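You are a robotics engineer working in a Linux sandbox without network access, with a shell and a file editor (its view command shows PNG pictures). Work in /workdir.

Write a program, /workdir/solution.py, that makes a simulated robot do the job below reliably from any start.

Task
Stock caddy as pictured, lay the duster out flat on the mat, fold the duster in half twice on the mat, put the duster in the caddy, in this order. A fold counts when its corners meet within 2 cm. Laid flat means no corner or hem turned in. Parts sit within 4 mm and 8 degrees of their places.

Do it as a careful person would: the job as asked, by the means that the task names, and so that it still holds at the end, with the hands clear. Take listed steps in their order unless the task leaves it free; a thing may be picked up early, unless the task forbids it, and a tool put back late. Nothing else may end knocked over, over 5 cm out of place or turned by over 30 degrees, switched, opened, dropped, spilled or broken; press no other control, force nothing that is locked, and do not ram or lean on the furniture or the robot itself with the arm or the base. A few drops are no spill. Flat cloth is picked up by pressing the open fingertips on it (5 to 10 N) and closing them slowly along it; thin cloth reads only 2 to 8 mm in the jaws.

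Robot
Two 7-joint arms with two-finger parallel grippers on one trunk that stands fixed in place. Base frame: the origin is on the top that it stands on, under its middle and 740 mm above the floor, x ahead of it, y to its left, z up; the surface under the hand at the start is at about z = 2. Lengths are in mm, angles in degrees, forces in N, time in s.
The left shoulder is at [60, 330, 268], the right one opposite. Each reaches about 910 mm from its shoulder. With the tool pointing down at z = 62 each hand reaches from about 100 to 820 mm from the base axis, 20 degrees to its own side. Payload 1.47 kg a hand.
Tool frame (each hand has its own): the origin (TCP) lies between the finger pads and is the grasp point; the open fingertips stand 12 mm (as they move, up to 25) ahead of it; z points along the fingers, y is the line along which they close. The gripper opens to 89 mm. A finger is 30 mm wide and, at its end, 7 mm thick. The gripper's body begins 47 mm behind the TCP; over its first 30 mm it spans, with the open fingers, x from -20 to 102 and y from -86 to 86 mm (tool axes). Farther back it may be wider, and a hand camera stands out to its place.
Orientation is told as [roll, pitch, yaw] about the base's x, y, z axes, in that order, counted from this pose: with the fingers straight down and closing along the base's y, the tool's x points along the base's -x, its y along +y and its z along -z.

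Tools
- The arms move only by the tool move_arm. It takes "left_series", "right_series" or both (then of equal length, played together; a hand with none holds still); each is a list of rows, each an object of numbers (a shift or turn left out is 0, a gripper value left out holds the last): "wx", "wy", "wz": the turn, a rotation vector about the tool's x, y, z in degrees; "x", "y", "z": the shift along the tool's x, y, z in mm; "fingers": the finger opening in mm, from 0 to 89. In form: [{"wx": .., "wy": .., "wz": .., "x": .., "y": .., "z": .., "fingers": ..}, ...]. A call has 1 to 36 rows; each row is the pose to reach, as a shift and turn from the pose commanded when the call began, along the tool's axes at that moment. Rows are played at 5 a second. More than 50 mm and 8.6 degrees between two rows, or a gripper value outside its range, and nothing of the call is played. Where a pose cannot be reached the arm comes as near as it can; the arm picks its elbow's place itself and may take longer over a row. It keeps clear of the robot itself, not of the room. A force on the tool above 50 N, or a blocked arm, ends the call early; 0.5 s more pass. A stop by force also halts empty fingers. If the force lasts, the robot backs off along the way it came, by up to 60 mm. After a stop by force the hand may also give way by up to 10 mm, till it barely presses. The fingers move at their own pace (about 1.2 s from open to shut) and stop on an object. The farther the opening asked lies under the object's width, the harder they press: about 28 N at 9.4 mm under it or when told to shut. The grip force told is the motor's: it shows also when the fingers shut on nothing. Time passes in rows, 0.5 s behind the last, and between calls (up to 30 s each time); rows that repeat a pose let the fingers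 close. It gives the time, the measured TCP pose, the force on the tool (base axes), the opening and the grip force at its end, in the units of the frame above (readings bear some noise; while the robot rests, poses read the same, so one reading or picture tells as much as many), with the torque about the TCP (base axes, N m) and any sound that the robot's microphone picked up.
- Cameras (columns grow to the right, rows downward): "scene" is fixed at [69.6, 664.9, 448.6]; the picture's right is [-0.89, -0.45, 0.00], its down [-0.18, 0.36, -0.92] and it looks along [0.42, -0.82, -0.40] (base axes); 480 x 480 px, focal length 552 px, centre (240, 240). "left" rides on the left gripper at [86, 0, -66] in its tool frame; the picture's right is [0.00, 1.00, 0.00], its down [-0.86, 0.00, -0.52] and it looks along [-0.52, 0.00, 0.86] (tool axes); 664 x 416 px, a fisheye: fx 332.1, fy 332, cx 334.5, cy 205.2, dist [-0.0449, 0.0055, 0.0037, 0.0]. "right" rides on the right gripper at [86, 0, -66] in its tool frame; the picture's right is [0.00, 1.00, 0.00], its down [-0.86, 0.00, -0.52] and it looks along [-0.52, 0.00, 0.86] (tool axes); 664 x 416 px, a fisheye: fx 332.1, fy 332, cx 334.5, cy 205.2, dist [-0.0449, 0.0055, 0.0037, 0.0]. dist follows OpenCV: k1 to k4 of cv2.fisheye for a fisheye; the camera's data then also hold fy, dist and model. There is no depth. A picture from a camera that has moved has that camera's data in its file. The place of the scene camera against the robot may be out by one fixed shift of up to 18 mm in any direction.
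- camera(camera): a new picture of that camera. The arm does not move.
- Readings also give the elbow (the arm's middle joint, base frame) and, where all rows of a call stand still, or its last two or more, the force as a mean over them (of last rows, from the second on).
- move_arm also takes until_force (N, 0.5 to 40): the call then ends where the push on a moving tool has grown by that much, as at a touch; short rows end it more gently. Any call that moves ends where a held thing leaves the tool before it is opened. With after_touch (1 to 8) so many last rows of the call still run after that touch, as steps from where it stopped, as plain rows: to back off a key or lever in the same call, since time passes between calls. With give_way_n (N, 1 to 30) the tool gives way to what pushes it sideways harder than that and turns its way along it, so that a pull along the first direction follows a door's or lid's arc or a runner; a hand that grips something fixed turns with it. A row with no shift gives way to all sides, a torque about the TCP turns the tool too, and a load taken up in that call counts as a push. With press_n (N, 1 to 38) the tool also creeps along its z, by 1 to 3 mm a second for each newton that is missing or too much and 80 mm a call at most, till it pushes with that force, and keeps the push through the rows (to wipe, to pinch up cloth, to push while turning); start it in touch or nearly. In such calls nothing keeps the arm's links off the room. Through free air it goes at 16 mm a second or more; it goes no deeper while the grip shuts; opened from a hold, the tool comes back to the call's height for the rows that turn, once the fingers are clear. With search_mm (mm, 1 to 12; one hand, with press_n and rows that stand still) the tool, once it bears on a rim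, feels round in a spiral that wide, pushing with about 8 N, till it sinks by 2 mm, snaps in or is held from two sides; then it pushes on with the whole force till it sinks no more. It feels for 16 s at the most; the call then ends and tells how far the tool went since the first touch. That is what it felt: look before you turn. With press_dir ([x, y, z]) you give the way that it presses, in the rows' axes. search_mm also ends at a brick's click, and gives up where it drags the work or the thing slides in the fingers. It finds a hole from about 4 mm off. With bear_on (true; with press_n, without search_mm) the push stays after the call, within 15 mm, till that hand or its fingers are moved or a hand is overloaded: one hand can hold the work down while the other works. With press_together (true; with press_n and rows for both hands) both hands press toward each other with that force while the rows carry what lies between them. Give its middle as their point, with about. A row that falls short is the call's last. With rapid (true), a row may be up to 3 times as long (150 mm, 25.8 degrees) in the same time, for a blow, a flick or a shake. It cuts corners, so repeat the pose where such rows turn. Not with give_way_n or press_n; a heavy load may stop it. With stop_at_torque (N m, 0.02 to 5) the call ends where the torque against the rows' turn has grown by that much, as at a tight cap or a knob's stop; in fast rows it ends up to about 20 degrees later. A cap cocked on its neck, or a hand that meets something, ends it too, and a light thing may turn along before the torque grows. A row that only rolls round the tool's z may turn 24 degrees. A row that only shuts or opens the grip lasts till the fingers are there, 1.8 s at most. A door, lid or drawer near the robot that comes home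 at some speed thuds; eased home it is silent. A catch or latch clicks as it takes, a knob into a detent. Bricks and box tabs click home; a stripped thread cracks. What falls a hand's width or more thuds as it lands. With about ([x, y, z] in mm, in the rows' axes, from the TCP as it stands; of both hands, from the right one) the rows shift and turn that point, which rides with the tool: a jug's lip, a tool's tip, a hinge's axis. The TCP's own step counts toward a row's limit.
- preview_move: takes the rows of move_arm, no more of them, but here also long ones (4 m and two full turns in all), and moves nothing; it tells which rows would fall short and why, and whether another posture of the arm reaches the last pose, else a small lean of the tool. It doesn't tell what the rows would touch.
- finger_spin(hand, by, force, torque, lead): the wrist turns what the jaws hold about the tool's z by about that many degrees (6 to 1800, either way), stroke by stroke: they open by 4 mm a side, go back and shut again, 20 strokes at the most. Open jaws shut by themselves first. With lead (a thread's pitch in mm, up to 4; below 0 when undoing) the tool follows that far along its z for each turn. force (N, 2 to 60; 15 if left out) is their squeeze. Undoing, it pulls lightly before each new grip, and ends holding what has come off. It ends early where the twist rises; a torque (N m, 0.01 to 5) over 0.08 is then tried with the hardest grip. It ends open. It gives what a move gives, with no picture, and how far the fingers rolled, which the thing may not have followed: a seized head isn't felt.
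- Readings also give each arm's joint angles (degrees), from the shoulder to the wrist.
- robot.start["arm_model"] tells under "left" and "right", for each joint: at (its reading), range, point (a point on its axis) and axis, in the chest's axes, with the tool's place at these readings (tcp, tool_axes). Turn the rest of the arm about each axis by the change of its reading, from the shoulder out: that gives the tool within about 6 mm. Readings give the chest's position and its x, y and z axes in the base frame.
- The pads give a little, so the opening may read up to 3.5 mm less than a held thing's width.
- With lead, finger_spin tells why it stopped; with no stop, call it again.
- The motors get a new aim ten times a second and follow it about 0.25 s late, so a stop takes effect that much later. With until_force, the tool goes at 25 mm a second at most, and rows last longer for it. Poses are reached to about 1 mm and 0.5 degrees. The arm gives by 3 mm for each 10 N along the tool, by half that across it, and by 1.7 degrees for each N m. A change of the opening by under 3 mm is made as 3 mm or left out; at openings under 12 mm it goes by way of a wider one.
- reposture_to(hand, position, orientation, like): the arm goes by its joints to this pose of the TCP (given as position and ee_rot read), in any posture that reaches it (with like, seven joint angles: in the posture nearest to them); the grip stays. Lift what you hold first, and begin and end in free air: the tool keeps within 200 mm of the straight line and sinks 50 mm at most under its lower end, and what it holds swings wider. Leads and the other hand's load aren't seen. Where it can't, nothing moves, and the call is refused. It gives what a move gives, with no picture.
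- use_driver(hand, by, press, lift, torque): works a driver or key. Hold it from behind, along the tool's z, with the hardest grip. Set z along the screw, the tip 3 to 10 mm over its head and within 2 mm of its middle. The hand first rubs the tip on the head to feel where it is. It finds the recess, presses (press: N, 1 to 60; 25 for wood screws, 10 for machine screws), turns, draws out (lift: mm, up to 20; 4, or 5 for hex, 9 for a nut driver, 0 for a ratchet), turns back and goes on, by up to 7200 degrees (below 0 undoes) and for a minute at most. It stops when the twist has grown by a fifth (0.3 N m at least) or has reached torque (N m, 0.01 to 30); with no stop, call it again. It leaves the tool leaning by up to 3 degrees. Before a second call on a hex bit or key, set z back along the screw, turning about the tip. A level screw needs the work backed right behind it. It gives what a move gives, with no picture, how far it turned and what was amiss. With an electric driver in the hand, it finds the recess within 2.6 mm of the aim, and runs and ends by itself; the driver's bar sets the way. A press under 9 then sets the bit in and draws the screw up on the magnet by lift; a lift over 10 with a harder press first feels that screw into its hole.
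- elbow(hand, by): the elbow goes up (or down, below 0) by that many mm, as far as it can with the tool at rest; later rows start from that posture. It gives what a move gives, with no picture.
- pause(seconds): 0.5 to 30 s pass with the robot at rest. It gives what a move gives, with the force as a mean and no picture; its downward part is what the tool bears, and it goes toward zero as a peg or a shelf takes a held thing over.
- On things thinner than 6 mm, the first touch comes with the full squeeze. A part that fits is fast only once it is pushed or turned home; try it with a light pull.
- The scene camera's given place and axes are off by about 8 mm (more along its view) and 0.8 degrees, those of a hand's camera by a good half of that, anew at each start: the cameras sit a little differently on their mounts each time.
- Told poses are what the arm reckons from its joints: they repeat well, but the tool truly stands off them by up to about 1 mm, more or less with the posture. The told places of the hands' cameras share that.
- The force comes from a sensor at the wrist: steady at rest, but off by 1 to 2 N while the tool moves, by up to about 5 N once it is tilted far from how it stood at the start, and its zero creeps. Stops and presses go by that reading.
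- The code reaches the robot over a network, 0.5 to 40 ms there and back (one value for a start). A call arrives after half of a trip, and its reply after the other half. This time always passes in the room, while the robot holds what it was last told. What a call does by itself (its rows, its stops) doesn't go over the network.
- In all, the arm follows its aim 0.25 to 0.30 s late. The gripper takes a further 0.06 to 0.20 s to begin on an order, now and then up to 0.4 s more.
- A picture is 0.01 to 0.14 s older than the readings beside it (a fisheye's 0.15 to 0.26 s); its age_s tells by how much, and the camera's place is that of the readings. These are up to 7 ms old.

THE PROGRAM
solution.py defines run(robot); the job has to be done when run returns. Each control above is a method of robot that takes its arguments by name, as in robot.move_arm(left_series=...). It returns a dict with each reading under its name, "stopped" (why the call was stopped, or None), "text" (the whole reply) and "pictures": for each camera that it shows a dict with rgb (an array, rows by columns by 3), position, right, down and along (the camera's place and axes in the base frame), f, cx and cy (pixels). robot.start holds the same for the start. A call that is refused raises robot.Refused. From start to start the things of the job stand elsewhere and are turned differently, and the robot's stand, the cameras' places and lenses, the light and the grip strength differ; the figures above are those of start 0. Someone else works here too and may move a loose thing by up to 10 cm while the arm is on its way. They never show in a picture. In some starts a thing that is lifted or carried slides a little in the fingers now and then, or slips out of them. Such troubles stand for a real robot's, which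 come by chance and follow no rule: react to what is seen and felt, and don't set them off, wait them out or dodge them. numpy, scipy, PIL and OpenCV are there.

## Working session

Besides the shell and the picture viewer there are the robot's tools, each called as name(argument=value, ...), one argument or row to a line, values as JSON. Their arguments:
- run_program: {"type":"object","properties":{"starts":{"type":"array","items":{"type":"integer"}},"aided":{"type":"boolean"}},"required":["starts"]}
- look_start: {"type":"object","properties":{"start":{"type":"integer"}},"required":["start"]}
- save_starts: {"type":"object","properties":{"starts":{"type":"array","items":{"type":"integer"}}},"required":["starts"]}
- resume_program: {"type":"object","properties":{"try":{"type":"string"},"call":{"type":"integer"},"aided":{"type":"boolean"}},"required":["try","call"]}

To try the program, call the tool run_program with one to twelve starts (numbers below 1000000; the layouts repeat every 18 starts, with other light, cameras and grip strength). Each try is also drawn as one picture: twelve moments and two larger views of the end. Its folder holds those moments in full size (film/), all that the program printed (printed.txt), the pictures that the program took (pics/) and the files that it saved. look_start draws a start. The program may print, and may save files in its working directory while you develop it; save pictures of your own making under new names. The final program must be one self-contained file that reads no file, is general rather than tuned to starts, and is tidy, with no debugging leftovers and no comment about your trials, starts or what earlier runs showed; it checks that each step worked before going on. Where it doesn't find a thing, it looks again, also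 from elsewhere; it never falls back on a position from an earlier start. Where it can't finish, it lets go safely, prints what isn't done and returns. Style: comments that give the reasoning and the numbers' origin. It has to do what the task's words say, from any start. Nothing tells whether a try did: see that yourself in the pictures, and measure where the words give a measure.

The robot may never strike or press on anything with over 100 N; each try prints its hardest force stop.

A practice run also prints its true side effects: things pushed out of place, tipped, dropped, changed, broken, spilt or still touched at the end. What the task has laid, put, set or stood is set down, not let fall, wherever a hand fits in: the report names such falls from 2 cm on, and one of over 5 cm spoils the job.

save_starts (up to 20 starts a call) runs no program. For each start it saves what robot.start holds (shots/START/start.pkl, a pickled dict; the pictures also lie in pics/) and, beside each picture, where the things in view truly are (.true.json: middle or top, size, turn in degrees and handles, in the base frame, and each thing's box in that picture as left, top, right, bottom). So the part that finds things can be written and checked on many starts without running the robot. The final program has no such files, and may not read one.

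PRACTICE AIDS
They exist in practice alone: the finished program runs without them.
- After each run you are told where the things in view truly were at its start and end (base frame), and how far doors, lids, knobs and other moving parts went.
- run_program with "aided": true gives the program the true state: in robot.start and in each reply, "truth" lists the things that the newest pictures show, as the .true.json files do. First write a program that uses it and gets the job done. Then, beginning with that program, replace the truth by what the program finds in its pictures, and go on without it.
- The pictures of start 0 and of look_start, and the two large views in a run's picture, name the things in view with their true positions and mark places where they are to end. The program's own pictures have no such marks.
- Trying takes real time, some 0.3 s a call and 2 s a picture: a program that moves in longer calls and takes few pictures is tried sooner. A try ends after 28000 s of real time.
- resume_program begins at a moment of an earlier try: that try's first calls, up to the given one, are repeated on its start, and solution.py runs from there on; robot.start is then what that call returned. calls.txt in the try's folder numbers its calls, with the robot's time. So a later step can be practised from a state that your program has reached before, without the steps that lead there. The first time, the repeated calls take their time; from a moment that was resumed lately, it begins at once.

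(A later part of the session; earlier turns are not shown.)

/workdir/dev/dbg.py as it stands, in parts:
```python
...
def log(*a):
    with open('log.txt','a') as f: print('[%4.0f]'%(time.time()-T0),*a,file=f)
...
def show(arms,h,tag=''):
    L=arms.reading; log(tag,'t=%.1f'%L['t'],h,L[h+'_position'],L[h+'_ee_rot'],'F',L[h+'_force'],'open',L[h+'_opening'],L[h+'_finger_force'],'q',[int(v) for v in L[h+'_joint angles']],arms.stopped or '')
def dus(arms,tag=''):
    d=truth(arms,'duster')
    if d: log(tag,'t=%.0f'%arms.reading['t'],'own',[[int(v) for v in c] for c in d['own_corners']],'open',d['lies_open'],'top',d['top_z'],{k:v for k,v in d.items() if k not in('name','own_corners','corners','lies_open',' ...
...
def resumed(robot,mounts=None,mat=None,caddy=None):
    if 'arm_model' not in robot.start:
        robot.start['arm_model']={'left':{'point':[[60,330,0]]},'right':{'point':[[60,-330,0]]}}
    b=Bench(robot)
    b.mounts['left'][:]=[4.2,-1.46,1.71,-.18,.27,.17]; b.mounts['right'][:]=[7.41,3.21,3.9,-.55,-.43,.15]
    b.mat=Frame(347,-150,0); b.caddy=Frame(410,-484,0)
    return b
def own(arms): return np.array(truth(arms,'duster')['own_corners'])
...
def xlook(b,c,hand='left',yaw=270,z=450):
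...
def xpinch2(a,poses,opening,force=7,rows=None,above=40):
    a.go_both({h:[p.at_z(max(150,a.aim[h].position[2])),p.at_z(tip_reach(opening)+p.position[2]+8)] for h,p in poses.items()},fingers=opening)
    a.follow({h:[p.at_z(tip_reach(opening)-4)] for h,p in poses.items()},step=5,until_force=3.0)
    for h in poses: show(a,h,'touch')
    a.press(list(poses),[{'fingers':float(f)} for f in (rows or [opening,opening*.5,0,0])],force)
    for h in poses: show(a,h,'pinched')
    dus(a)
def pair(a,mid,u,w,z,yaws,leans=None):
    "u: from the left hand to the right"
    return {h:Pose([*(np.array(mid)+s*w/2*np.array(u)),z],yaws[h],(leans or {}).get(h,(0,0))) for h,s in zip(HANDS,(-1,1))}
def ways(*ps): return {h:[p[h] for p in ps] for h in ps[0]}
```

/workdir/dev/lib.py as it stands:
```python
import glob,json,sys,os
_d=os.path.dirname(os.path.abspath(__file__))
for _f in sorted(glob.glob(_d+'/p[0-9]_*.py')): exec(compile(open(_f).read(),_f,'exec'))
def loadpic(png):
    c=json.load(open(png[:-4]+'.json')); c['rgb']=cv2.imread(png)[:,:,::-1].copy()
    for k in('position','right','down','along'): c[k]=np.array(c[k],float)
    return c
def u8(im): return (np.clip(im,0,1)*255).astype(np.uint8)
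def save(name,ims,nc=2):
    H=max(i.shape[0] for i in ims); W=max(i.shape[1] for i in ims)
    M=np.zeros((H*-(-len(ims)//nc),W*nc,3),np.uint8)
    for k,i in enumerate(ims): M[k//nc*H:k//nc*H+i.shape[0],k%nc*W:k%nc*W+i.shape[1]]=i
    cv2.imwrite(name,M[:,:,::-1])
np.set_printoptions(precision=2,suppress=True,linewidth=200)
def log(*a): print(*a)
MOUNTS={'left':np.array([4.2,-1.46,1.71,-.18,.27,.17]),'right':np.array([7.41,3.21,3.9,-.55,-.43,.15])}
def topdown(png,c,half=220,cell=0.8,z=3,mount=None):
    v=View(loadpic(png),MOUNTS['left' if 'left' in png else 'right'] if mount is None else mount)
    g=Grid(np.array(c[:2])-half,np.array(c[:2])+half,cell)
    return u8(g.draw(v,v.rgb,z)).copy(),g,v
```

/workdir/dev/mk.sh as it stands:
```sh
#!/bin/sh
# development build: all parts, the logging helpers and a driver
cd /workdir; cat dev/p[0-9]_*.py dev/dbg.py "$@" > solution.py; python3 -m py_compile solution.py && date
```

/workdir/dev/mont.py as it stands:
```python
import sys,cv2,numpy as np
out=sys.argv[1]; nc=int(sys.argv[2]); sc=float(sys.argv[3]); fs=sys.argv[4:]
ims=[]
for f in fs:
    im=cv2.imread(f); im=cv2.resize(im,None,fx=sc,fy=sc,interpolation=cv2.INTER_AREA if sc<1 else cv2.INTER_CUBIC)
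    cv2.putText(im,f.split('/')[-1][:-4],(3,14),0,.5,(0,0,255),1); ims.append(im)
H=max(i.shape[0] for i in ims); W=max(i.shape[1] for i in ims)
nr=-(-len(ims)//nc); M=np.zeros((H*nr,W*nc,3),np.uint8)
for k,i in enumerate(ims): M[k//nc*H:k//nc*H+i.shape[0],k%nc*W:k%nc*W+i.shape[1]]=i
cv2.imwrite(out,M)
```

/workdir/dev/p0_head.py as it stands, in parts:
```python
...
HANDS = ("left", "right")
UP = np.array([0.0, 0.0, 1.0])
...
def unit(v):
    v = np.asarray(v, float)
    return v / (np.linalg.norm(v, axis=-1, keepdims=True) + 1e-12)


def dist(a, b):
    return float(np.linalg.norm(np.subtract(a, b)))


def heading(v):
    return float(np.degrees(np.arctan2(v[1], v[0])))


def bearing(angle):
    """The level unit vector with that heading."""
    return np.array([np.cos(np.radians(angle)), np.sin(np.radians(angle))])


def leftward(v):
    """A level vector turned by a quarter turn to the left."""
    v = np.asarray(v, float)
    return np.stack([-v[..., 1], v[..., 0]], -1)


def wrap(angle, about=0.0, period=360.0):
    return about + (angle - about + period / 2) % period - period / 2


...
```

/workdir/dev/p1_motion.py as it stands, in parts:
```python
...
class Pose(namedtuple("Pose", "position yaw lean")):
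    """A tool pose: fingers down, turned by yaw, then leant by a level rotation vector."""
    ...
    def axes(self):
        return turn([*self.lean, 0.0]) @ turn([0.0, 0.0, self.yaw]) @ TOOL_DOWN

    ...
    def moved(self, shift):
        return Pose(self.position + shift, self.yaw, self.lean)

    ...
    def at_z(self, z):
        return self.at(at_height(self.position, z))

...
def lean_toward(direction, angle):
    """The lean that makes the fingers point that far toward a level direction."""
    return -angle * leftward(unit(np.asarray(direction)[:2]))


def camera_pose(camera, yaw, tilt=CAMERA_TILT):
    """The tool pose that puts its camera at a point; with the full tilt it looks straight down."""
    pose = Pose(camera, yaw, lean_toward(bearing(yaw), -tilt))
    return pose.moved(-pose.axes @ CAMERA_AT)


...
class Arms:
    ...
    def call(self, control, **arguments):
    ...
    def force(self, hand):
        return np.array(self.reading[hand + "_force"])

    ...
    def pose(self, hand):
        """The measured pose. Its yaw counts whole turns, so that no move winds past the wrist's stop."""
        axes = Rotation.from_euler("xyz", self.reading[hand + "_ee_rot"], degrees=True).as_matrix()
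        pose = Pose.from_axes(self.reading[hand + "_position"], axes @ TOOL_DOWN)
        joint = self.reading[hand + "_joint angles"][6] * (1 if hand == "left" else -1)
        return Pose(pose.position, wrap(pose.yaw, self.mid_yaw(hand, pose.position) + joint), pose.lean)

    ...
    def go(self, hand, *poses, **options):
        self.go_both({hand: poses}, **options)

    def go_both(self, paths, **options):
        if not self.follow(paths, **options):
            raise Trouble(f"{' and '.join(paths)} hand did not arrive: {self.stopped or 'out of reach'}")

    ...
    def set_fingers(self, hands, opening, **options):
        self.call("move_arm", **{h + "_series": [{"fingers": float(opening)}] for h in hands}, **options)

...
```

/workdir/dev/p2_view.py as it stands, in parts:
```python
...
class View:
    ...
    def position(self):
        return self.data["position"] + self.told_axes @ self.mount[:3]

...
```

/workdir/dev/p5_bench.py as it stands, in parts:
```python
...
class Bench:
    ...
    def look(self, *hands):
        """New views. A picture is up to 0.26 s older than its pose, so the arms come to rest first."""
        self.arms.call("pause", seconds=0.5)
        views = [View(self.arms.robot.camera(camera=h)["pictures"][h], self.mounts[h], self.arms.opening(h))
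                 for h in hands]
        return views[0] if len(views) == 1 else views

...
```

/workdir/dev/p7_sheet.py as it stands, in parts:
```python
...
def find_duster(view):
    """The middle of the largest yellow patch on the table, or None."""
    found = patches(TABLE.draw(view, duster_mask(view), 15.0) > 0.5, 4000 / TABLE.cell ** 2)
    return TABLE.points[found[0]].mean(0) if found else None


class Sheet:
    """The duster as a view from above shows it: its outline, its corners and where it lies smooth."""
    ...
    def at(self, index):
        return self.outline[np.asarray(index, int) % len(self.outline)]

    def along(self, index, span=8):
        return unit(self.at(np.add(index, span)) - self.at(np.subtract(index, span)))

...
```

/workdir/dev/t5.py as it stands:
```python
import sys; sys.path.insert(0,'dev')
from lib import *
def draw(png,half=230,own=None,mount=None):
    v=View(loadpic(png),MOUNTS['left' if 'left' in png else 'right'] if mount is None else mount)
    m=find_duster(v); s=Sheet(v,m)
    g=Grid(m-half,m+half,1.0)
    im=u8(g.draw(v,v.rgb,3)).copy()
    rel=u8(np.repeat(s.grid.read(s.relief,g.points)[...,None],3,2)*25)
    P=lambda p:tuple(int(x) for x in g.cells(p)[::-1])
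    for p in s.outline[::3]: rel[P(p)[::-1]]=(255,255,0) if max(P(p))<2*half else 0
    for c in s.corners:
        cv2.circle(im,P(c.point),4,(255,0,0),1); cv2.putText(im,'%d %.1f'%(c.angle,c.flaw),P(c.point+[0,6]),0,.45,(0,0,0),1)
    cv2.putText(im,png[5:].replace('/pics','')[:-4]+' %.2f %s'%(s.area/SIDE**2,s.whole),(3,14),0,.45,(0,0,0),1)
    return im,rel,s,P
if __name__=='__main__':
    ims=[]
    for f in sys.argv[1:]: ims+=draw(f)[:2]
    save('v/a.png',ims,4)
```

```bash
cd /workdir; cut -c1-260 runs/011_start0/log.txt; tail -9 runs/011_start0/calls.txt; ls runs/011_start0/pics; python3 dev/t5.py runs/011_start0/pics/*left.png
```

```text
[ 149] LOOK area 33303 t=329 own [[507, -31, 14], [476, -13, 2], [507, 239, 1], [440, 117, 1]] open 0.46 top 44.0 
[ 149] [(array([511., -43.]), 97, 2.5), (array([510., 239.]), 88, 1.1), (array([380., 192.]), 116, 2.4)]
[ 149] [510.03 239.34] [524.67  70.98] [ 0.09 -1.  ] [-1.   -0.09]
[ 158] touch t=334.7 left [488.9, 223.0, 34.4] [0.0, -1.2, -85.3] F [0.0, 1.7, 3.7] open 27.9 0.0 q [-51, 34, 64, 131, -47, 41, 141] stopped in row 3 (left hand): the force on the tool changed by as much as was asked (hand on the other arm); the commanded pose
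[ 158] touch t=334.7 right [501.9, 69.2, 27.2] [-0.2, -0.5, -85.1] F [0.5, -1.7, -1.6] open 27.5 0.8 q [20, 42, 26, 95, -23, 48, -37] stopped in row 3 (left hand): the force on the tool changed by as much as was asked (hand on the other arm); the commanded pos
[ 191] pinched t=341.8 left [489.7, 223.2, 34.9] [0.3, -0.9, -84.9] F [0.1, 3.0, 6.2] open 0.0 21.2 q [-51, 34, 63, 131, -47, 41, 142] 
[ 191] pinched t=341.8 right [503.5, 69.8, 26.8] [0.2, -0.1, -85.0] F [-0.8, -3.5, 6.7] open 4.0 8.6 q [20, 42, 26, 95, -24, 47, -38] 
[ 191]  t=342 own [[513, -27, 15], [481, -6, 2], [535, 238, 1], [440, 117, 1]] open 0.45 top 42.0 
180 326.3 s move_arm
181 327.1 s move_arm
182 328.2 s move_arm
183 329.2 s pause
184 329.2 s camera
185 333.6 s move_arm
186 334.7 s move_arm
187 341.8 s move_arm
188 344.8 s move_arm
221_left.json
221_left.png
```

```bash
cd /workdir; ls runs/011_start0/film; python3 -c "
import cv2
im=cv2.imread('runs/011_start0/film.png'); cv2.imwrite('v/a.png',im[600:])"
```

```text
00_280s.png
01_280s.png
02_297s.png
03_297s.png
04_297s.png
05_313s.png
06_313s.png
07_334s.png
08_334s.png
09_334s.png
10_345s.png
11_345s.png
```

View /workdir/v/a.png

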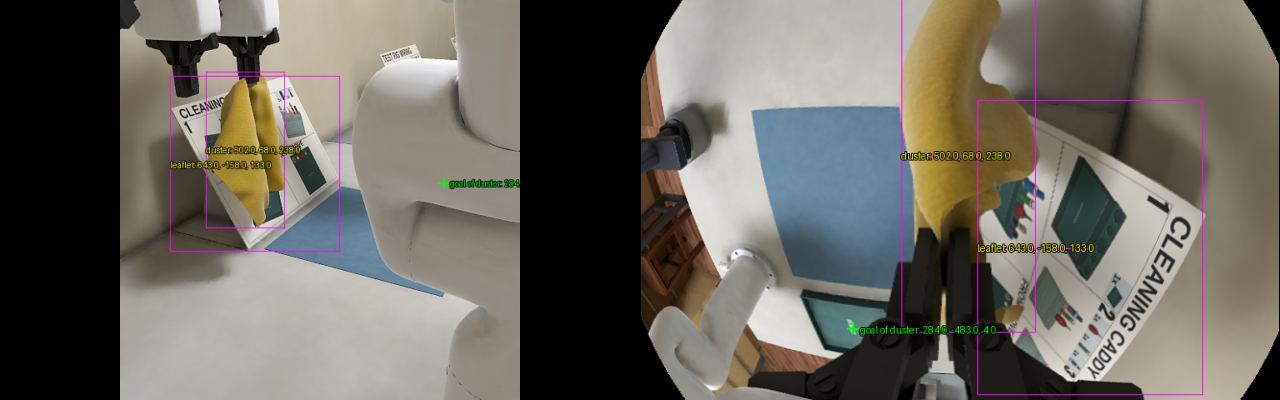

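```bash
cd /workdir; python3 dev/mont.py v/a.png 3 1.0 runs/011_start0/film/07_334s.png runs/011_start0/film/03_297s.png runs/010_start0/pics/212_scene.png
```

```text
(no output)
```

View /workdir/v/a.png

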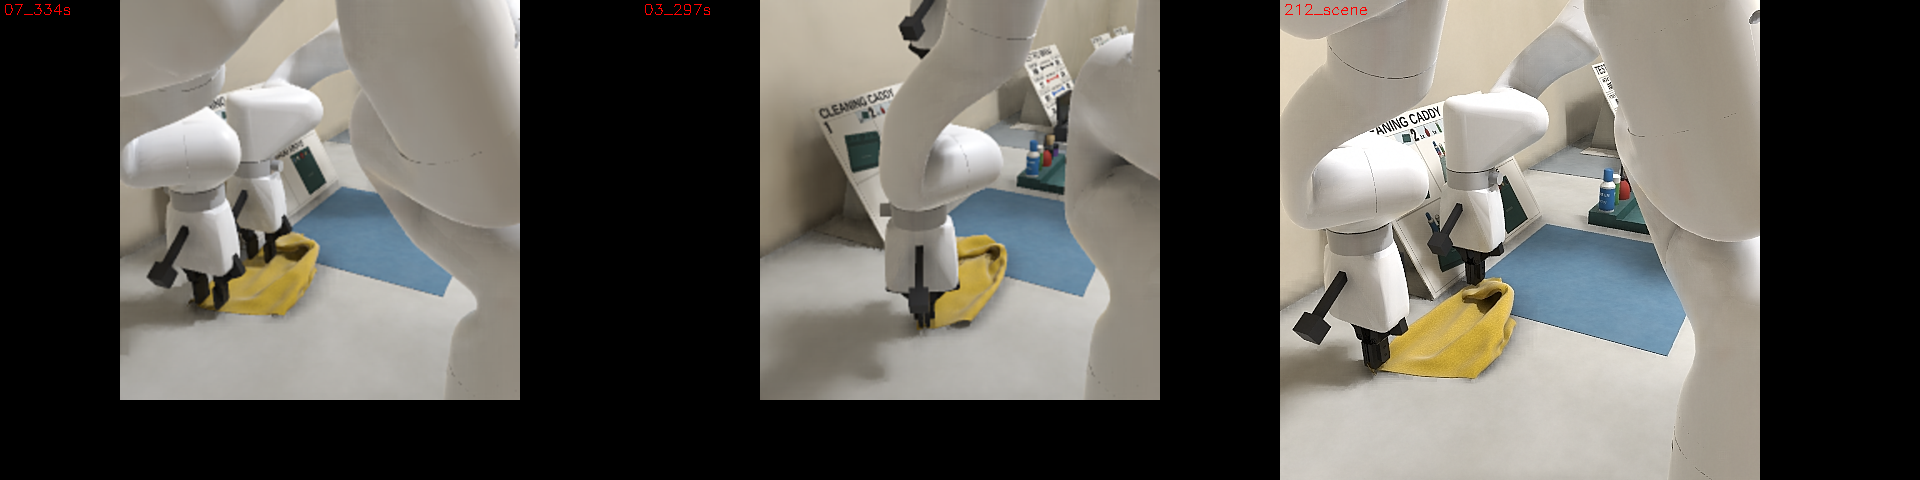

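```bash
cd /workdir; cat >> dev/dbg.py <<'E'
def elbows(a,hands=HANDS):
    for h in hands:
        t=a.reading['t']; e=a.reading[h+'_elbow']
        r=a.call('elbow',hand=h,by=150.0); a.aim[h]=a.pose(h); show(a,h,'elbow %s -> %s %.1fs'%(e,r[h+'_elbow'],r['t']-t))
def leant(p,direction,angle,tip=25.0):
    "the fingers point toward direction; the tips stay"
    q=Pose(p.position,p.yaw,lean_toward(direction,angle))
    return q.moved(tip*(p.axes[:,2]-q.axes[:,2]))
E
cat > dev/c3.py <<'E'
def run(robot):
    b=resumed(robot); a=b.arms; cam=lambda c: a.call('camera',camera=c)
    s=xlook(b,(456,100))
    c=min(s.corners,key=lambda c:c.flaw)
    A=c.point; H=s.at(c.index-175); u=unit(H-A); n=-leftward(u); log(A,H,u,n)
    g={'left':Pose([*(A+16*u+23*n),3],heading(u)+360),'right':Pose([*(H+23*n),3],heading(u))}
    a.go('left',g['left'].at_z(150)); elbows(a)
    xpinch2(a,{'left':g['left']},28)
    a.go('left',leant(a.aim['left'].moved(UP*8),u,20)); show(a,'left')
    a.go('right',g['right'].at_z(200)); elbows(a,['right'])
    xpinch2(a,{'right':g['right']},28)
    w=dist(g['left'].position,g['right'].position); Y={'left':270,'right':-90}; U=(0,-1)
    L={'left':lean_toward(U,15),'right':lean_toward(U,-15)}
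    P=lambda x,z:pair(a,(x,60),U,w+12,z,Y,L)
    a.go_both(ways(P(450,360)),step=30); dus(a); cam('scene')
    a.go_both(ways(P(210,360)),step=30); a.call('pause',seconds=0.7); dus(a); cam('scene')
    a.go_both(ways(P(210,325),P(470,45),P(500,34)),step=25); dus(a); cam('scene')
    a.set_fingers(HANDS,28); dus(a)
    s=xlook(b,(380,60))
    o=own(a); A,D=o[2,:2],o[3,:2]; u=unit(D-A); n=leftward(u); log(A,D,dist(A,D))
    if dist(A,D)<240: return
    g={'left':Pose([*(A+23*u+13*n),3],heading(n)),'right':Pose([*(D-23*u+13*n),3],heading(n))}
    a.go_both({h:[p.at_z(200)] for h,p in g.items()}); elbows(a)
    xpinch2(a,g,28)
    w=dist(g['left'].position,g['right'].position); Y={'left':270,'right':-90}; U=(-1,0)
    a.go_both({h:[a.aim[h].at_z(330)] for h in HANDS},step=30); dus(a); cam('scene')
    P=lambda y,z:pair(a,(347,y),U,w,z,Y)
    a.go_both(ways(P(-290,330)),step=30); a.call('pause',seconds=0.7); dus(a); cam('scene')
    for h in HANDS: show(a,h)
    a.go_both(ways(P(-290,295),P(-45,45),P(-15,32)),step=25); dus(a); cam('scene')
    a.set_fingers(HANDS,28); dus(a)
    s=xlook(b,(347,-140))
E
dev/mk.sh dev/c3.py
```

```text
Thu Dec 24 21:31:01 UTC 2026
```

resume_program(
  try="010_start0",
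  call=180,
  aided=true,
)

```text
start 0: the program ran to its end; ended at 376 s after 28 calls; force stops 0; side effects: none; picture: runs/012_start0/film.png
truly, at the start (base frame, mm): screen spray middle [449.0, 274.0, 58.0], turned 85.0 degrees; swab tube middle [626.0, 182.0, 45.0], turned -84.0 degrees; air blower middle [498.0, 130.0, 54.0], turned -149.0 degrees; keyboard brush middle [426.0, 58.0, 48.0], turned -137.0 degrees; putty pot middle [402.0, 115.0, 30.0], turned 148.0 degrees; duster middle [184.0, 205.0, 17.0], its own corners [[280.0, 258.0, 1.0], [250.0, 203.0, 29.0], [96.0, 129.0, 1.0], [108.0, 250.0, 17.0]], 25% lying open; mat top [347.0, -150.0, 2.0], turned -90.0 degrees; caddy top [288.0, -475.0, 4.0], turned -90.0 degrees; leaflet middle [643.0, -158.0, 133.0], turned -89.0 degrees
truly, at the end (base frame, mm): screen spray middle [410.0, -394.0, 62.0], turned 60.0 degrees; swab tube middle [410.0, -439.0, 49.0], turned -114.0 degrees; air blower middle [409.0, -488.0, 58.0], turned -157.0 degrees; keyboard brush middle [410.0, -536.0, 52.0], turned -167.0 degrees; putty pot middle [410.0, -576.0, 34.0], turned 118.0 degrees; duster middle [426.0, 22.0, 10.0], its own corners [[313.0, -88.0, 3.0], [468.0, -71.0, 2.0], [444.0, 149.0, 8.0], [393.0, 86.0, 2.0]], 54% lying open; mat top [347.0, -150.0, 2.0], turned -90.0 degrees; caddy top [284.0, -483.0, 4.0], turned -90.0 degrees; caddy middle [313.0, -483.0, 15.0], turned -90.0 degrees; leaflet middle [643.0, -158.0, 133.0], turned -89.0 degrees
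```

```bash
cd /workdir; cut -c1-230 runs/012_start0/log.txt; ls runs/012_start0/pics/*.png; python3 dev/t5.py $(ls runs/012_start0/pics/*left.png | tail -1); python3 dev/mont.py v/a.png 4 0.8 runs/012_start0/pics/*scene.png  v/a.png
```

```text
[   7] LOOK area 33285 t=329 own [[507, -31, 14], [476, -13, 2], [507, 239, 1], [440, 117, 1]] open 0.46 top 44.0 
[   7] [(array([511., -43.]), 98, 2.4), (array([510., 239.]), 90, 0.9), (array([380., 192.]), 115, 2.3)]
[   7] [509.7  238.91] [524.5   71.06] [ 0.09 -1.  ] [-1.   -0.09]
[  11] elbow [153.9, 446.0, 525.2] -> [115.9, 328.1, 559.9] 1.3s t=332.7 left [488.1, 221.9, 150.4] [0.0, 0.2, -85.0] F [0.4, 0.7, -0.3] open 88.8 0.0 q [-64, 2, 78, 130, -3, 49, 111] 
[  11] elbow [-69.0, -309.0, 536.1] -> [-69.0, -309.0, 536.1] 0.8s t=333.5 right [350.2, -380.0, 329.6] [0.0, -0.1, -90.0] F [0.2, -0.1, 0.2] open 88.8 0.1 q [-9, -36, 0, 132, 0, 83, -99] 
[  17] touch t=336.3 left [488.9, 220.3, 27.1] [-0.1, 0.0, -84.9] F [0.4, 0.2, 1.2] open 28.3 0.1 q [-37, 26, 50, 132, -35, 35, 134] stopped in row 3 (left hand): the force on the tool changed by as much as was asked; the commande
[  37] pinched t=343.2 left [489.8, 221.1, 26.5] [0.3, -0.1, -85.2] F [0.8, -0.4, 6.8] open 2.7 4.8 q [-37, 25, 49, 132, -35, 34, 134] 
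[  37]  t=343 own [[505, -28, 14], [476, -10, 2], [517, 238, 4], [446, 117, 1]] open 0.42 top 44.0 
[  42]  t=344.4 left [487.4, 229.7, 29.2] [-0.2, -19.9, -84.9] F [-0.2, 0.3, 0.2] open 2.3 4.0 q [-59, 34, 61, 138, -24, 25, 114] 
[  53] elbow [221.0, -249.0, 504.8] -> [208.0, -234.9, 508.1] 1.1s t=348.9 right [501.8, 68.8, 201.9] [0.0, 0.2, -85.0] F [0.2, -0.1, 0.2] open 88.8 0.1 q [27, 26, 18, 87, -8, 67, -47] 
[  62] touch t=352.4 right [501.5, 69.5, 27.4] [0.1, -0.2, -85.0] F [0.1, 0.1, 1.6] open 28.3 0.1 q [29, 39, 15, 96, -14, 45, -43] stopped in row 3 (right hand): the force on the tool changed by as much as was asked; the commanded
[  91] pinched t=359.4 right [503.7, 70.7, 26.9] [0.1, 0.1, -85.0] F [-0.2, 0.0, 7.2] open 2.7 4.7 q [28, 40, 15, 96, -14, 45, -44] 
[  91]  t=359 own [[512, -18, 21], [483, -3, 2], [521, 241, 1], [450, 116, 2]] open 0.4 top 40.0 
[ 103]  t=362 own [[449, -73, 122], [478, -83, 259], [456, 147, 277], [478, 145, 172]] open 0.14 top 349.0 
[ 116]  t=366 own [[223, -62, 125], [250, -73, 262], [213, 145, 276], [225, 147, 170]] open 0.13 top 350.0 
[ 136]  t=370 own [[313, -85, 3], [472, -68, 2], [447, 148, 8], [393, 86, 2]] open 0.52 top 35.0 
[ 141]  t=371 own [[313, -88, 3], [468, -72, 2], [442, 147, 9], [393, 86, 2]] open 0.52 top 39.0 
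[ 150] LOOK area 39285 t=376 own [[313, -88, 3], [468, -71, 2], [444, 149, 8], [393, 86, 2]] open 0.54 top 41.0 
[ 150] [(array([312., -86.]), 84, 1.1), (array([459., -91.]), 105, 1.9), (array([502., 147.]), 97, 0.9)]
[ 150] [444. 149.] [393.  86.] 81.05553651663777
runs/012_start0/pics/222_left.png
runs/012_start0/pics/238_scene.png
runs/012_start0/pics/241_scene.png
runs/012_start0/pics/243_scene.png
runs/012_start0/pics/248_left.png
```

View /workdir/v/a.png

```text
read_image /workdir/v/a.png failed: ret.returncode=1, ret.stderr=b'convert: the picture is 5888x384 pixels; each side may be at most 4096\n'
```

```bash
cd /workdir; cat > dev/mont.py <<'E'
import sys,cv2,numpy as np
# mont.py out rowwidth scale files... : packs pictures in rows
out=sys.argv[1]; nc=int(sys.argv[2]); sc=float(sys.argv[3]); fs=sys.argv[4:]
ims=[]
for f in fs:
    im=cv2.imread(f); im=cv2.resize(im,None,fx=sc,fy=sc,interpolation=cv2.INTER_AREA if sc<1 else cv2.INTER_CUBIC)
    if 'runs' in f: cv2.putText(im,f.split('/')[-1][:-4],(3,14),0,.5,(0,0,255),1)
    ims.append(im)
rows=[ims[k:k+nc] for k in range(0,len(ims),nc)]
W=max(sum(i.shape[1] for i in r) for r in rows); M=np.zeros((sum(max(i.shape[0] for i in r) for r in rows),W,3),np.uint8); y=0
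for r in rows:
    x=0
    for i in r: M[y:y+i.shape[0],x:x+i.shape[1]]=i; x+=i.shape[1]
    y+=max(i.shape[0] for i in r)
cv2.imwrite(out,M)
E
sed -i "s#save('v/a.png',ims,4)#save('v/b.png',ims,min(4,len(ims)))#" dev/t5.py
python3 dev/t5.py runs/012_start0/pics/248_left.png; python3 dev/mont.py v/a.png 4 0.75 runs/012_start0/pics/*scene.png  v/b.png
```

```text
(no output)
```

View /workdir/v/a.png

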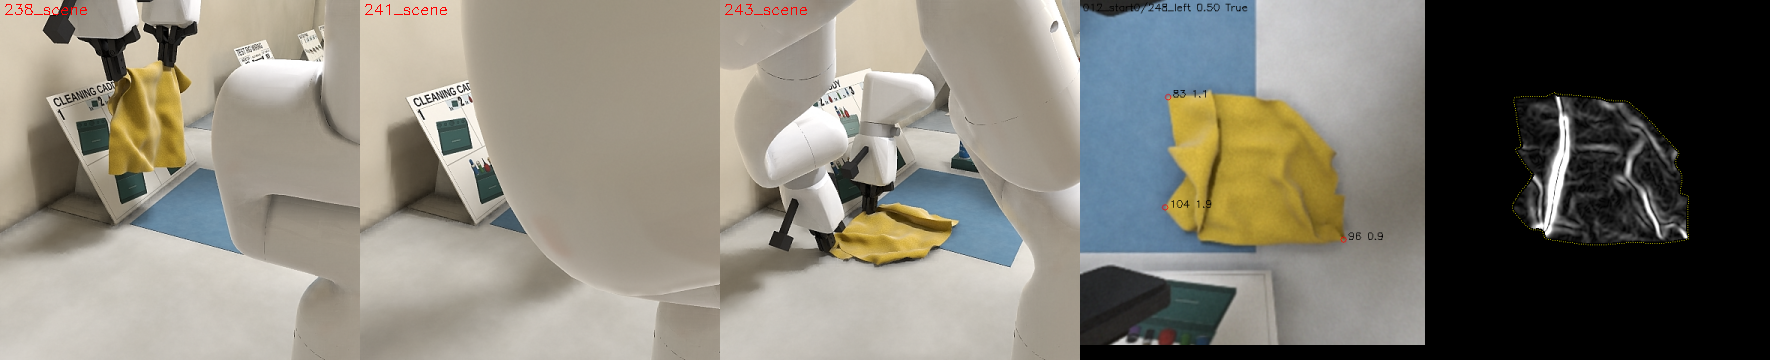

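```bash
cd /workdir; tail -4 runs/012_start0/calls.txt; cat >> dev/dbg.py <<'E'
def xlook1(b,c,hand,yaw,z=450):
    a=b.arms
    p=camera_pose([*(np.array(c[:2])-bearing(yaw+180)*50),z],yaw)
    a.go(hand,a.aim[hand].at_z(max(a.aim[hand].position[2],200)),p,fingers=89)
    v=b.look(hand); s=Sheet(v,find_duster(v)); dus(a,'LOOK area %.0f'%s.area)
    log([(c.point.round(),round(c.angle),round(c.flaw,1)) for c in s.corners])
    return s
def inward(s,c): return unit(unit(s.at(c.index+25)-c.point)+unit(s.at(c.index-25)-c.point))
E
cat > dev/c4.py <<'E'
def run(robot):
    b=resumed(robot); a=b.arms; cam=lambda c: a.call('camera',camera=c)
    v=b.look('left'); s=Sheet(v,find_duster(v))
    c=min(s.corners,key=lambda c:dist(c.point,(313,-88))); n=inward(s,c); log(c,n)
    g=Pose([*(c.point+30*n),3],heading(n)-180)   # camera over the body
    a.go('left',Pose([400,430,330],200)); a.go('right',g.at_z(200)); elbows(a)
    xpinch2(a,{'right':g},26)
    a.set_fingers(['right'],0); show(a,'right','again')
    a.go('right',a.aim['right'].at_z(200),Pose([380,130,430],-90),step=30); a.call('pause',seconds=0.7); show(a,'right'); dus(a); cam('scene')
    a.go('right',Pose([380,130,395],-90),Pose([380,-220,45],-90),Pose([380,-250,34],-90),step=25); show(a,'right'); dus(a)
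    s=xlook1(b,(380,0),'left',270)
    A=a.aim['right'].position[:2]
    c=max(s.corners,key=lambda c:dist(c.point,A)); log('diag',dist(c.point,A))
    k=c.index+75; t=s.along(k); H=s.at(k)+23*leftward(t); log(s.at(k),t)
    g=Pose([*H,3],wrap(heading(t),200,180))
    a.go('left',g.at_z(200)); elbows(a,['left'])
    xpinch2(a,{'left':g},28)
    w=dist(H,A); U=(0,-1); Y={'left':a.aim['left'].yaw,'right':-90}
    P=lambda x,z:pair(a,(x,-60),U,w,z,Y)
    a.go_both(ways(P(380,290)),step=30); dus(a); cam('scene')
    for k in range(6):
        for h in HANDS: show(a,h,w)
        if abs(a.force('left')[1]-a.force('right')[1])>2.5: break
        w+=6; a.go_both(ways(P(380,290)))
    a.go_both(ways(P(220,280)),step=30); a.call('pause',seconds=0.7); dus(a)
    a.go_both(ways(P(220,250),P(430,45),P(460,34)),step=25); dus(a)
    a.set_fingers(['left'],28); dus(a)
    s=xlook1(b,(350,-30),'left',270)
E
dev/mk.sh dev/c4.py
```

```text
205 372.8 s move_arm
206 375.3 s move_arm
207 376.3 s pause
208 376.3 s camera
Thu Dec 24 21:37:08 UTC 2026
```

resume_program(
  try="012_start0",
  call=207,
  aided=true,
)

```text
start 0: the program crashed; ended at 440 s after 32 calls; force stops 0; side effects: duster is still touched; picture: runs/013_start0/film.png
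truly, at the start (base frame, mm): screen spray middle [449.0, 274.0, 58.0], turned 85.0 degrees; swab tube middle [626.0, 182.0, 45.0], turned -84.0 degrees; air blower middle [498.0, 130.0, 54.0], turned -149.0 degrees; keyboard brush middle [426.0, 58.0, 48.0], turned -137.0 degrees; putty pot middle [402.0, 115.0, 30.0], turned 148.0 degrees; duster middle [184.0, 205.0, 17.0], its own corners [[280.0, 258.0, 1.0], [250.0, 203.0, 29.0], [96.0, 129.0, 1.0], [108.0, 250.0, 17.0]], 25% lying open; mat top [347.0, -150.0, 2.0], turned -90.0 degrees; caddy top [288.0, -475.0, 4.0], turned -90.0 degrees; leaflet middle [643.0, -158.0, 133.0], turned -89.0 degrees
truly, at the end (base frame, mm): duster middle [417.0, -31.0, 6.0], its own corners [[461.0, -229.0, 19.0], [275.0, -53.0, 5.0], [444.0, 161.0, 8.0], [338.0, 0.0, 7.0]], 56% lying open; mat top [347.0, -150.0, 2.0], turned -90.0 degrees; leaflet middle [643.0, -158.0, 133.0], turned -89.0 degrees; caddy middle [313.0, -483.0, 15.0], turned -90.0 degrees
Traceback (most recent call last):
  File "solution.py", line 1130, in run
    s=xlook1(b,(350,-30),'left',270)
  File "solution.py", line 1098, in xlook1
    a.go(hand,a.aim[hand].at_z(max(a.aim[hand].position[2],200)),p,fingers=89)
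    ~~~~^^^^^^^^^^^^^^^^^^^^^^^^^^^^^^^^^^^^^^^^^^^^^^^^^^^^^^^^^^^^^^^^^^^^^^
  File "solution.py", line 215, in go
    self.go_both({hand: poses}, **options)
    ~~~~~~~~~~~~^^^^^^^^^^^^^^^^^^^^^^^^^^
  File "solution.py", line 219, in go_both
    raise Trouble(f"{' and '.join(paths)} hand did not arrive: {self.stopped or 'out of reach'}")
<run_path>.Trouble: left hand did not arrive: out of reach
```

```bash
cd /workdir; R=$(ls -d runs/* | tail -1); cut -c1-200 $R/log.txt; python3 dev/t5.py $(ls $R/pics/*left.png | tail -2); python3 dev/mont.py v/a.png 3 0.7 $R/pics/*scene.png  v/b.png
```

```text
[ 150] Corner(point=array([311.87, -86.2 ]), index=55, angle=83.42237952194793, flaw=1.239766615818983) [0.63 0.77]
[ 156] elbow [88.9, 607.1, 372.1] -> [-18.1, 468.9, 520.0] 1.4s t=383.8 left [401.6, 429.7, 328.8] [-0.1, -0.3, -160.3] F [0.7, 0.0, -0.2] open 88.4 0.0 q [-132, 38, 134, 121, -26, 88, 29] 
[ 157] elbow [-17.0, -283.0, 552.0] -> [-4.1, -299.1, 557.1] 1.0s t=384.8 right [330.8, -62.4, 199.8] [0.3, 0.1, -129.3] F [-0.1, 0.0, 0.2] open 88.4 0.1 q [2, -20, 39, 137, 14, 59, -18] 
[ 163] touch t=387.8 right [331.0, -62.6, 28.3] [-0.1, 0.0, -129.4] F [-0.2, 0.2, 1.9] open 26.0 0.1 q [0, 10, 42, 147, -15, 26, 5] stopped in row 3 (right hand): the force on the tool changed by as m
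[ 182] pinched t=394.5 right [331.3, -62.3, 27.7] [0.1, 0.2, -129.5] F [-0.3, -0.7, 6.8] open 2.3 6.1 q [0, 10, 41, 147, -15, 25, 5] 
[ 182]  t=394 own [[313, -86, 14], [468, -72, 2], [444, 149, 8], [393, 86, 2]] open 0.53 top 39.0 
[ 184] again t=395.2 right [331.3, -62.3, 27.7] [0.1, 0.2, -129.5] F [-0.2, -0.8, 6.8] open 2.3 5.7 q [0, 10, 41, 147, -15, 25, 5] 
[ 199]  t=400.5 right [380.8, 129.5, 427.3] [-0.3, 0.1, -89.9] F [-0.1, -0.1, 0.1] open 2.3 6.0 q [30, 31, 47, 48, -23, 108, -24] 
[ 199]  t=400 own [[381, 100, 413], [337, 110, 178], [390, 191, 65], [403, 115, 176]] open 0.14 top 413.0 
[ 218]  t=405.9 right [380.0, -251.1, 32.2] [-0.3, 0.2, -89.8] F [0.1, 0.4, 0.6] open 2.3 6.2 q [-15, -1, 30, 157, 2, 23, -78] 
[ 218]  t=406 own [[380, -280, 18], [354, -52, 4], [373, 59, 2], [386, -80, 4]] open 0.47 top 26.0 
[ 233] LOOK area 31613 t=411 own [[381, -280, 18], [354, -53, 4], [373, 59, 2], [386, -80, 4]] open 0.47 top 26.0 
[ 233] [(array([ 387., -259.]), 63, 2.9), (array([471.,  24.]), 112, 2.3), (array([388.,  80.]), 102, 1.7), (array([312., -22.]), 133, 3.9)]
[ 233] diag 330.39420258096476
[ 233] [340.92  23.14] [-0.66 -0.76]
[ 242] elbow [93.9, 318.1, 562.9] -> [94.1, 319.1, 563.1] 0.8s t=413.8 left [358.5, 7.7, 201.2] [0.1, 0.2, -130.8] F [0.2, 0.4, -0.4] open 88.4 0.0 q [-91, 5, 139, 126, -4, 57, 99] 
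[ 251] touch t=416.7 left [358.6, 8.3, 28.3] [-0.4, -0.1, -130.9] F [0.4, -0.3, 0.7] open 27.9 0.0 q [-100, -18, 148, 134, 18, 31, 82] stopped in row 3 (left hand): the force on the tool changed by as
[ 276] pinched t=423.6 left [359.5, 7.6, 27.9] [0.0, -0.4, -131.2] F [-0.8, 0.9, 7.0] open 2.7 6.1 q [-100, -18, 148, 134, 19, 30, 81] 
[ 276]  t=424 own [[381, -280, 18], [353, -48, 5], [372, 58, 3], [385, -80, 3]] open 0.45 top 22.0 
[ 289]  t=426 own [[381, -220, 275], [377, -60, 58], [356, 130, 208], [371, 13, 150]] open 0.19 top 277.0 
[ 290] 259.20084023890274 t=426.2 left [378.0, 69.6, 287.7] [0.1, 0.3, -131.2] F [0.3, 0.1, -0.5] open 2.7 5.7 q [-96, 17, 141, 120, -11, 73, 98] 
[ 290] 259.20084023890274 t=426.2 right [380.9, -191.1, 288.8] [-0.2, 0.1, -89.9] F [-0.2, 0.1, 0.0] open 2.3 6.4 q [-8, -28, 26, 130, 12, 75, -78] 
[ 292] 265.20084023890274 t=426.9 left [378.5, 72.1, 287.9] [0.0, 0.3, -131.2] F [0.4, 0.0, -0.7] open 2.7 4.9 q [-96, 17, 141, 120, -11, 73, 97] 
[ 292] 265.20084023890274 t=426.9 right [381.0, -193.7, 288.8] [-0.3, 0.2, -89.9] F [-0.4, 0.6, 0.2] open 2.3 6.2 q [-8, -28, 25, 130, 12, 75, -79] 
[ 294] 271.20084023890274 t=427.7 left [378.6, 75.6, 288.1] [0.0, 0.2, -131.2] F [0.5, -0.6, -0.8] open 2.7 6.0 q [-99, 17, 142, 121, -11, 73, 97] 
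[ 294] 271.20084023890274 t=427.7 right [380.7, -196.5, 288.4] [-0.3, 0.2, -89.9] F [-0.2, 1.0, 0.1] open 2.3 6.4 q [-9, -28, 25, 131, 12, 75, -79] 
[ 296] 277.20084023890274 t=428.4 left [378.8, 78.0, 288.8] [0.0, 0.2, -131.2] F [0.5, -1.6, -0.8] open 2.7 5.9 q [-99, 18, 142, 121, -11, 73, 97] 
[ 296] 277.20084023890274 t=428.4 right [380.4, -198.9, 289.4] [-0.3, 0.2, -89.9] F [-0.1, 1.4, 0.1] open 2.3 6.7 q [-9, -28, 25, 131, 12, 76, -79] 
[ 306]  t=431 own [[221, -229, 264], [222, -59, 57], [207, 141, 193], [221, 7, 146]] open 0.18 top 267.0 
[ 323]  t=435 own [[461, -229, 19], [275, -53, 5], [432, 169, 10], [338, 4, 7]] open 0.54 top 23.0 
[ 327]  t=436 own [[461, -229, 19], [275, -53, 5], [443, 161, 10], [338, 0, 7]] open 0.55 top 23.0 
```

View /workdir/v/a.png

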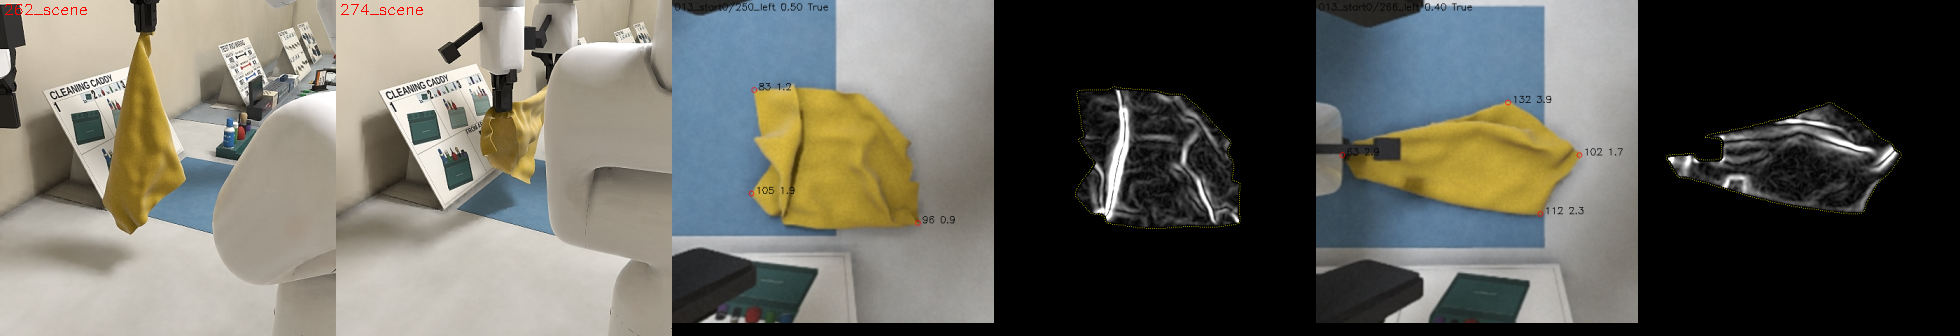

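```bash
cd /workdir; python3 - <<'E'
import cv2,numpy as np
def crop(f,x,y,w,h,s): 
    im=cv2.imread('runs/'+f)[y:y+h,x:x+w]; return cv2.resize(im,None,fx=s,fy=s,interpolation=cv2.INTER_CUBIC)
ims=[crop('010_start0/pics/209_scene.png',90,70,200,260,2),crop('012_start0/pics/238_scene.png',100,40,200,260,2),crop('013_start0/pics/262_scene.png',110,80,200,260,2),crop('013_start0/pics/274_scene.png',160,80,200,260,2)]
cv2.imwrite('v/a.png',np.hstack(ims))
E
```

```text
(no output)
```

View /workdir/v/a.png

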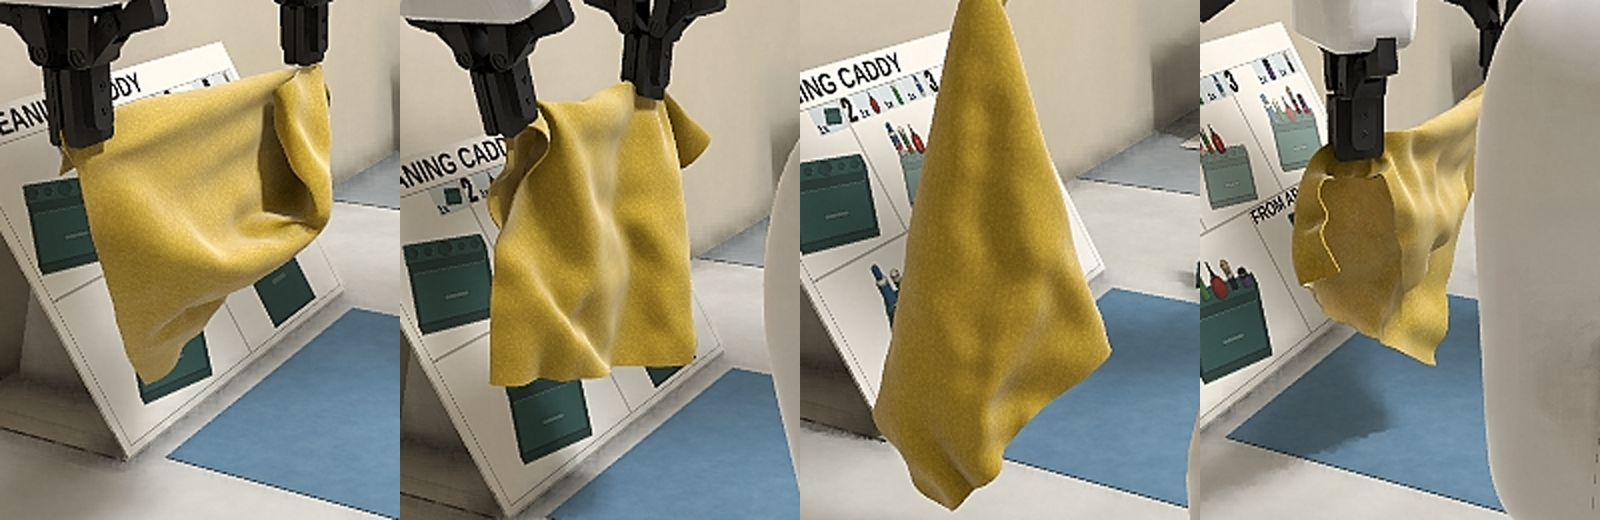

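```bash
cd /workdir; ls runs/012_start0/film runs/013_start0/film | tr '\n' ' '; python3 - <<'E'
import cv2,numpy as np,glob
ims=[]
for f in sorted(glob.glob('runs/012_start0/film/*.png'))[5:]+['runs/011_start0/film/11_345s.png']:
    im=cv2.imread(f)[60:360,160:400]; im=cv2.resize(im,None,fx=1.7,fy=1.7,interpolation=cv2.INTER_CUBIC); cv2.putText(im,f[5:],(3,14),0,.5,(0,0,255),1); ims.append(im)
cv2.imwrite('v/a.png',np.vstack([np.hstack(ims[:4]),np.hstack(ims[4:8])]))
E
```

```text
runs/012_start0/film: 00_324s.png 01_343s.png 02_343s.png 03_362s.png 04_362s.png 05_362s.png 06_362s.png 07_366s.png 08_366s.png 09_370s.png 10_370s.png 11_376s.png  runs/013_start0/film: 00_324s.png 01_343s.png 02_343s.png 03_362s.png 04_382s.png 05_382s.png 06_401s.png 07_401s.png 08_424s.png 09_426s.png 10_426s.png 11_440s.png 
```

View /workdir/v/a.png

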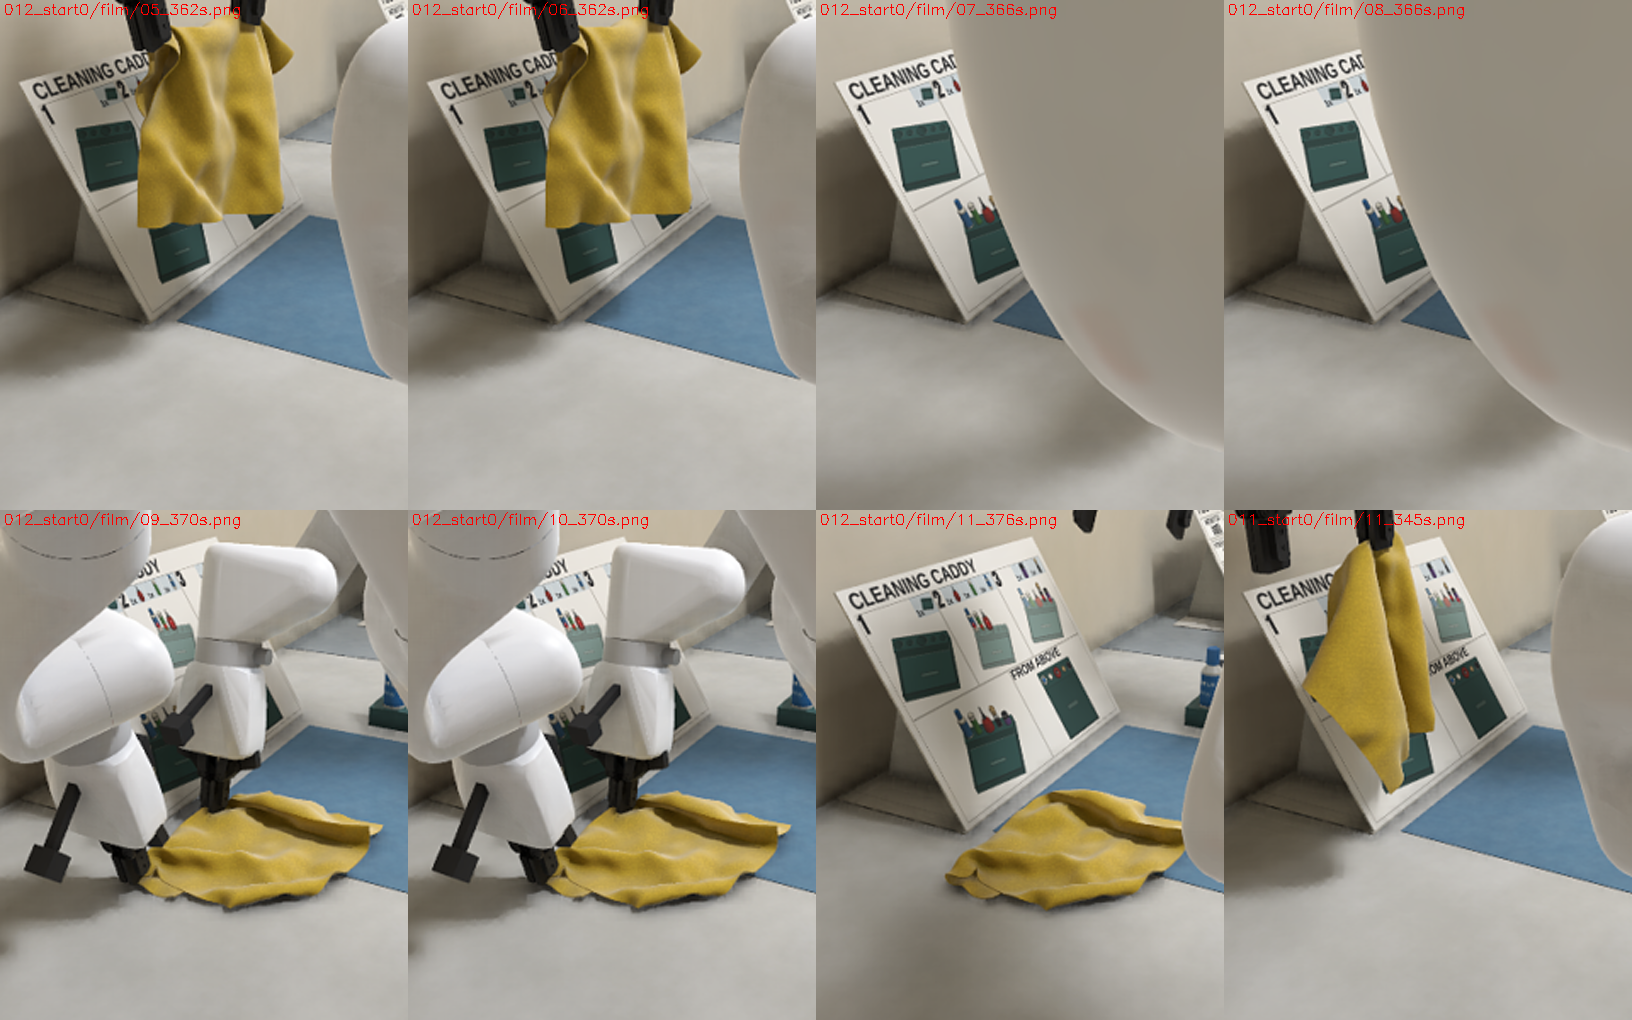

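```bash
cd /workdir; sed -n '208,226p' runs/013_start0/calls.txt | tr '\n' ';'; cat > dev/c5.py <<'E'
def run(robot):
    b=resumed(robot); a=b.arms; cam=lambda c: a.call('camera',camera=c)
    a.go('left',camera_pose([380,400,200],270,-50)); dus(a)
    for k in range(3):
        r=a.call('pause',seconds=0.5); cam('left'); dus(a); show(a,'right')
    log(r['text'][-600:])
    rows=[{'z':float(z)} for z in (-70,-70,0,0,-70,-70,0,0,-70,-70,0,0)]
    a.call('move_arm',right_series=rows,rapid=True); dus(a)
    r=a.call('pause',seconds=1.5); cam('left'); dus(a)
E
dev/mk.sh dev/c5.py
```

```text
208 377.3 s pause;209 377.4 s camera;210 380.3 s move_arm;211 382.4 s move_arm;212 383.8 s elbow;213 384.8 s elbow;214 386.5 s move_arm;215 387.8 s move_arm;216 394.5 s move_arm;217 395.2 s move_arm;218 399.3 s move_arm;219 400.5 s pause;220 400.6 s camera;221 405.9 s move_arm;222 409.7 s move_arm;223 410.7 s pause;224 410.8 s camera;225 413.0 s move_arm;226 413.8 s elbow;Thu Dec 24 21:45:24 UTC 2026
```

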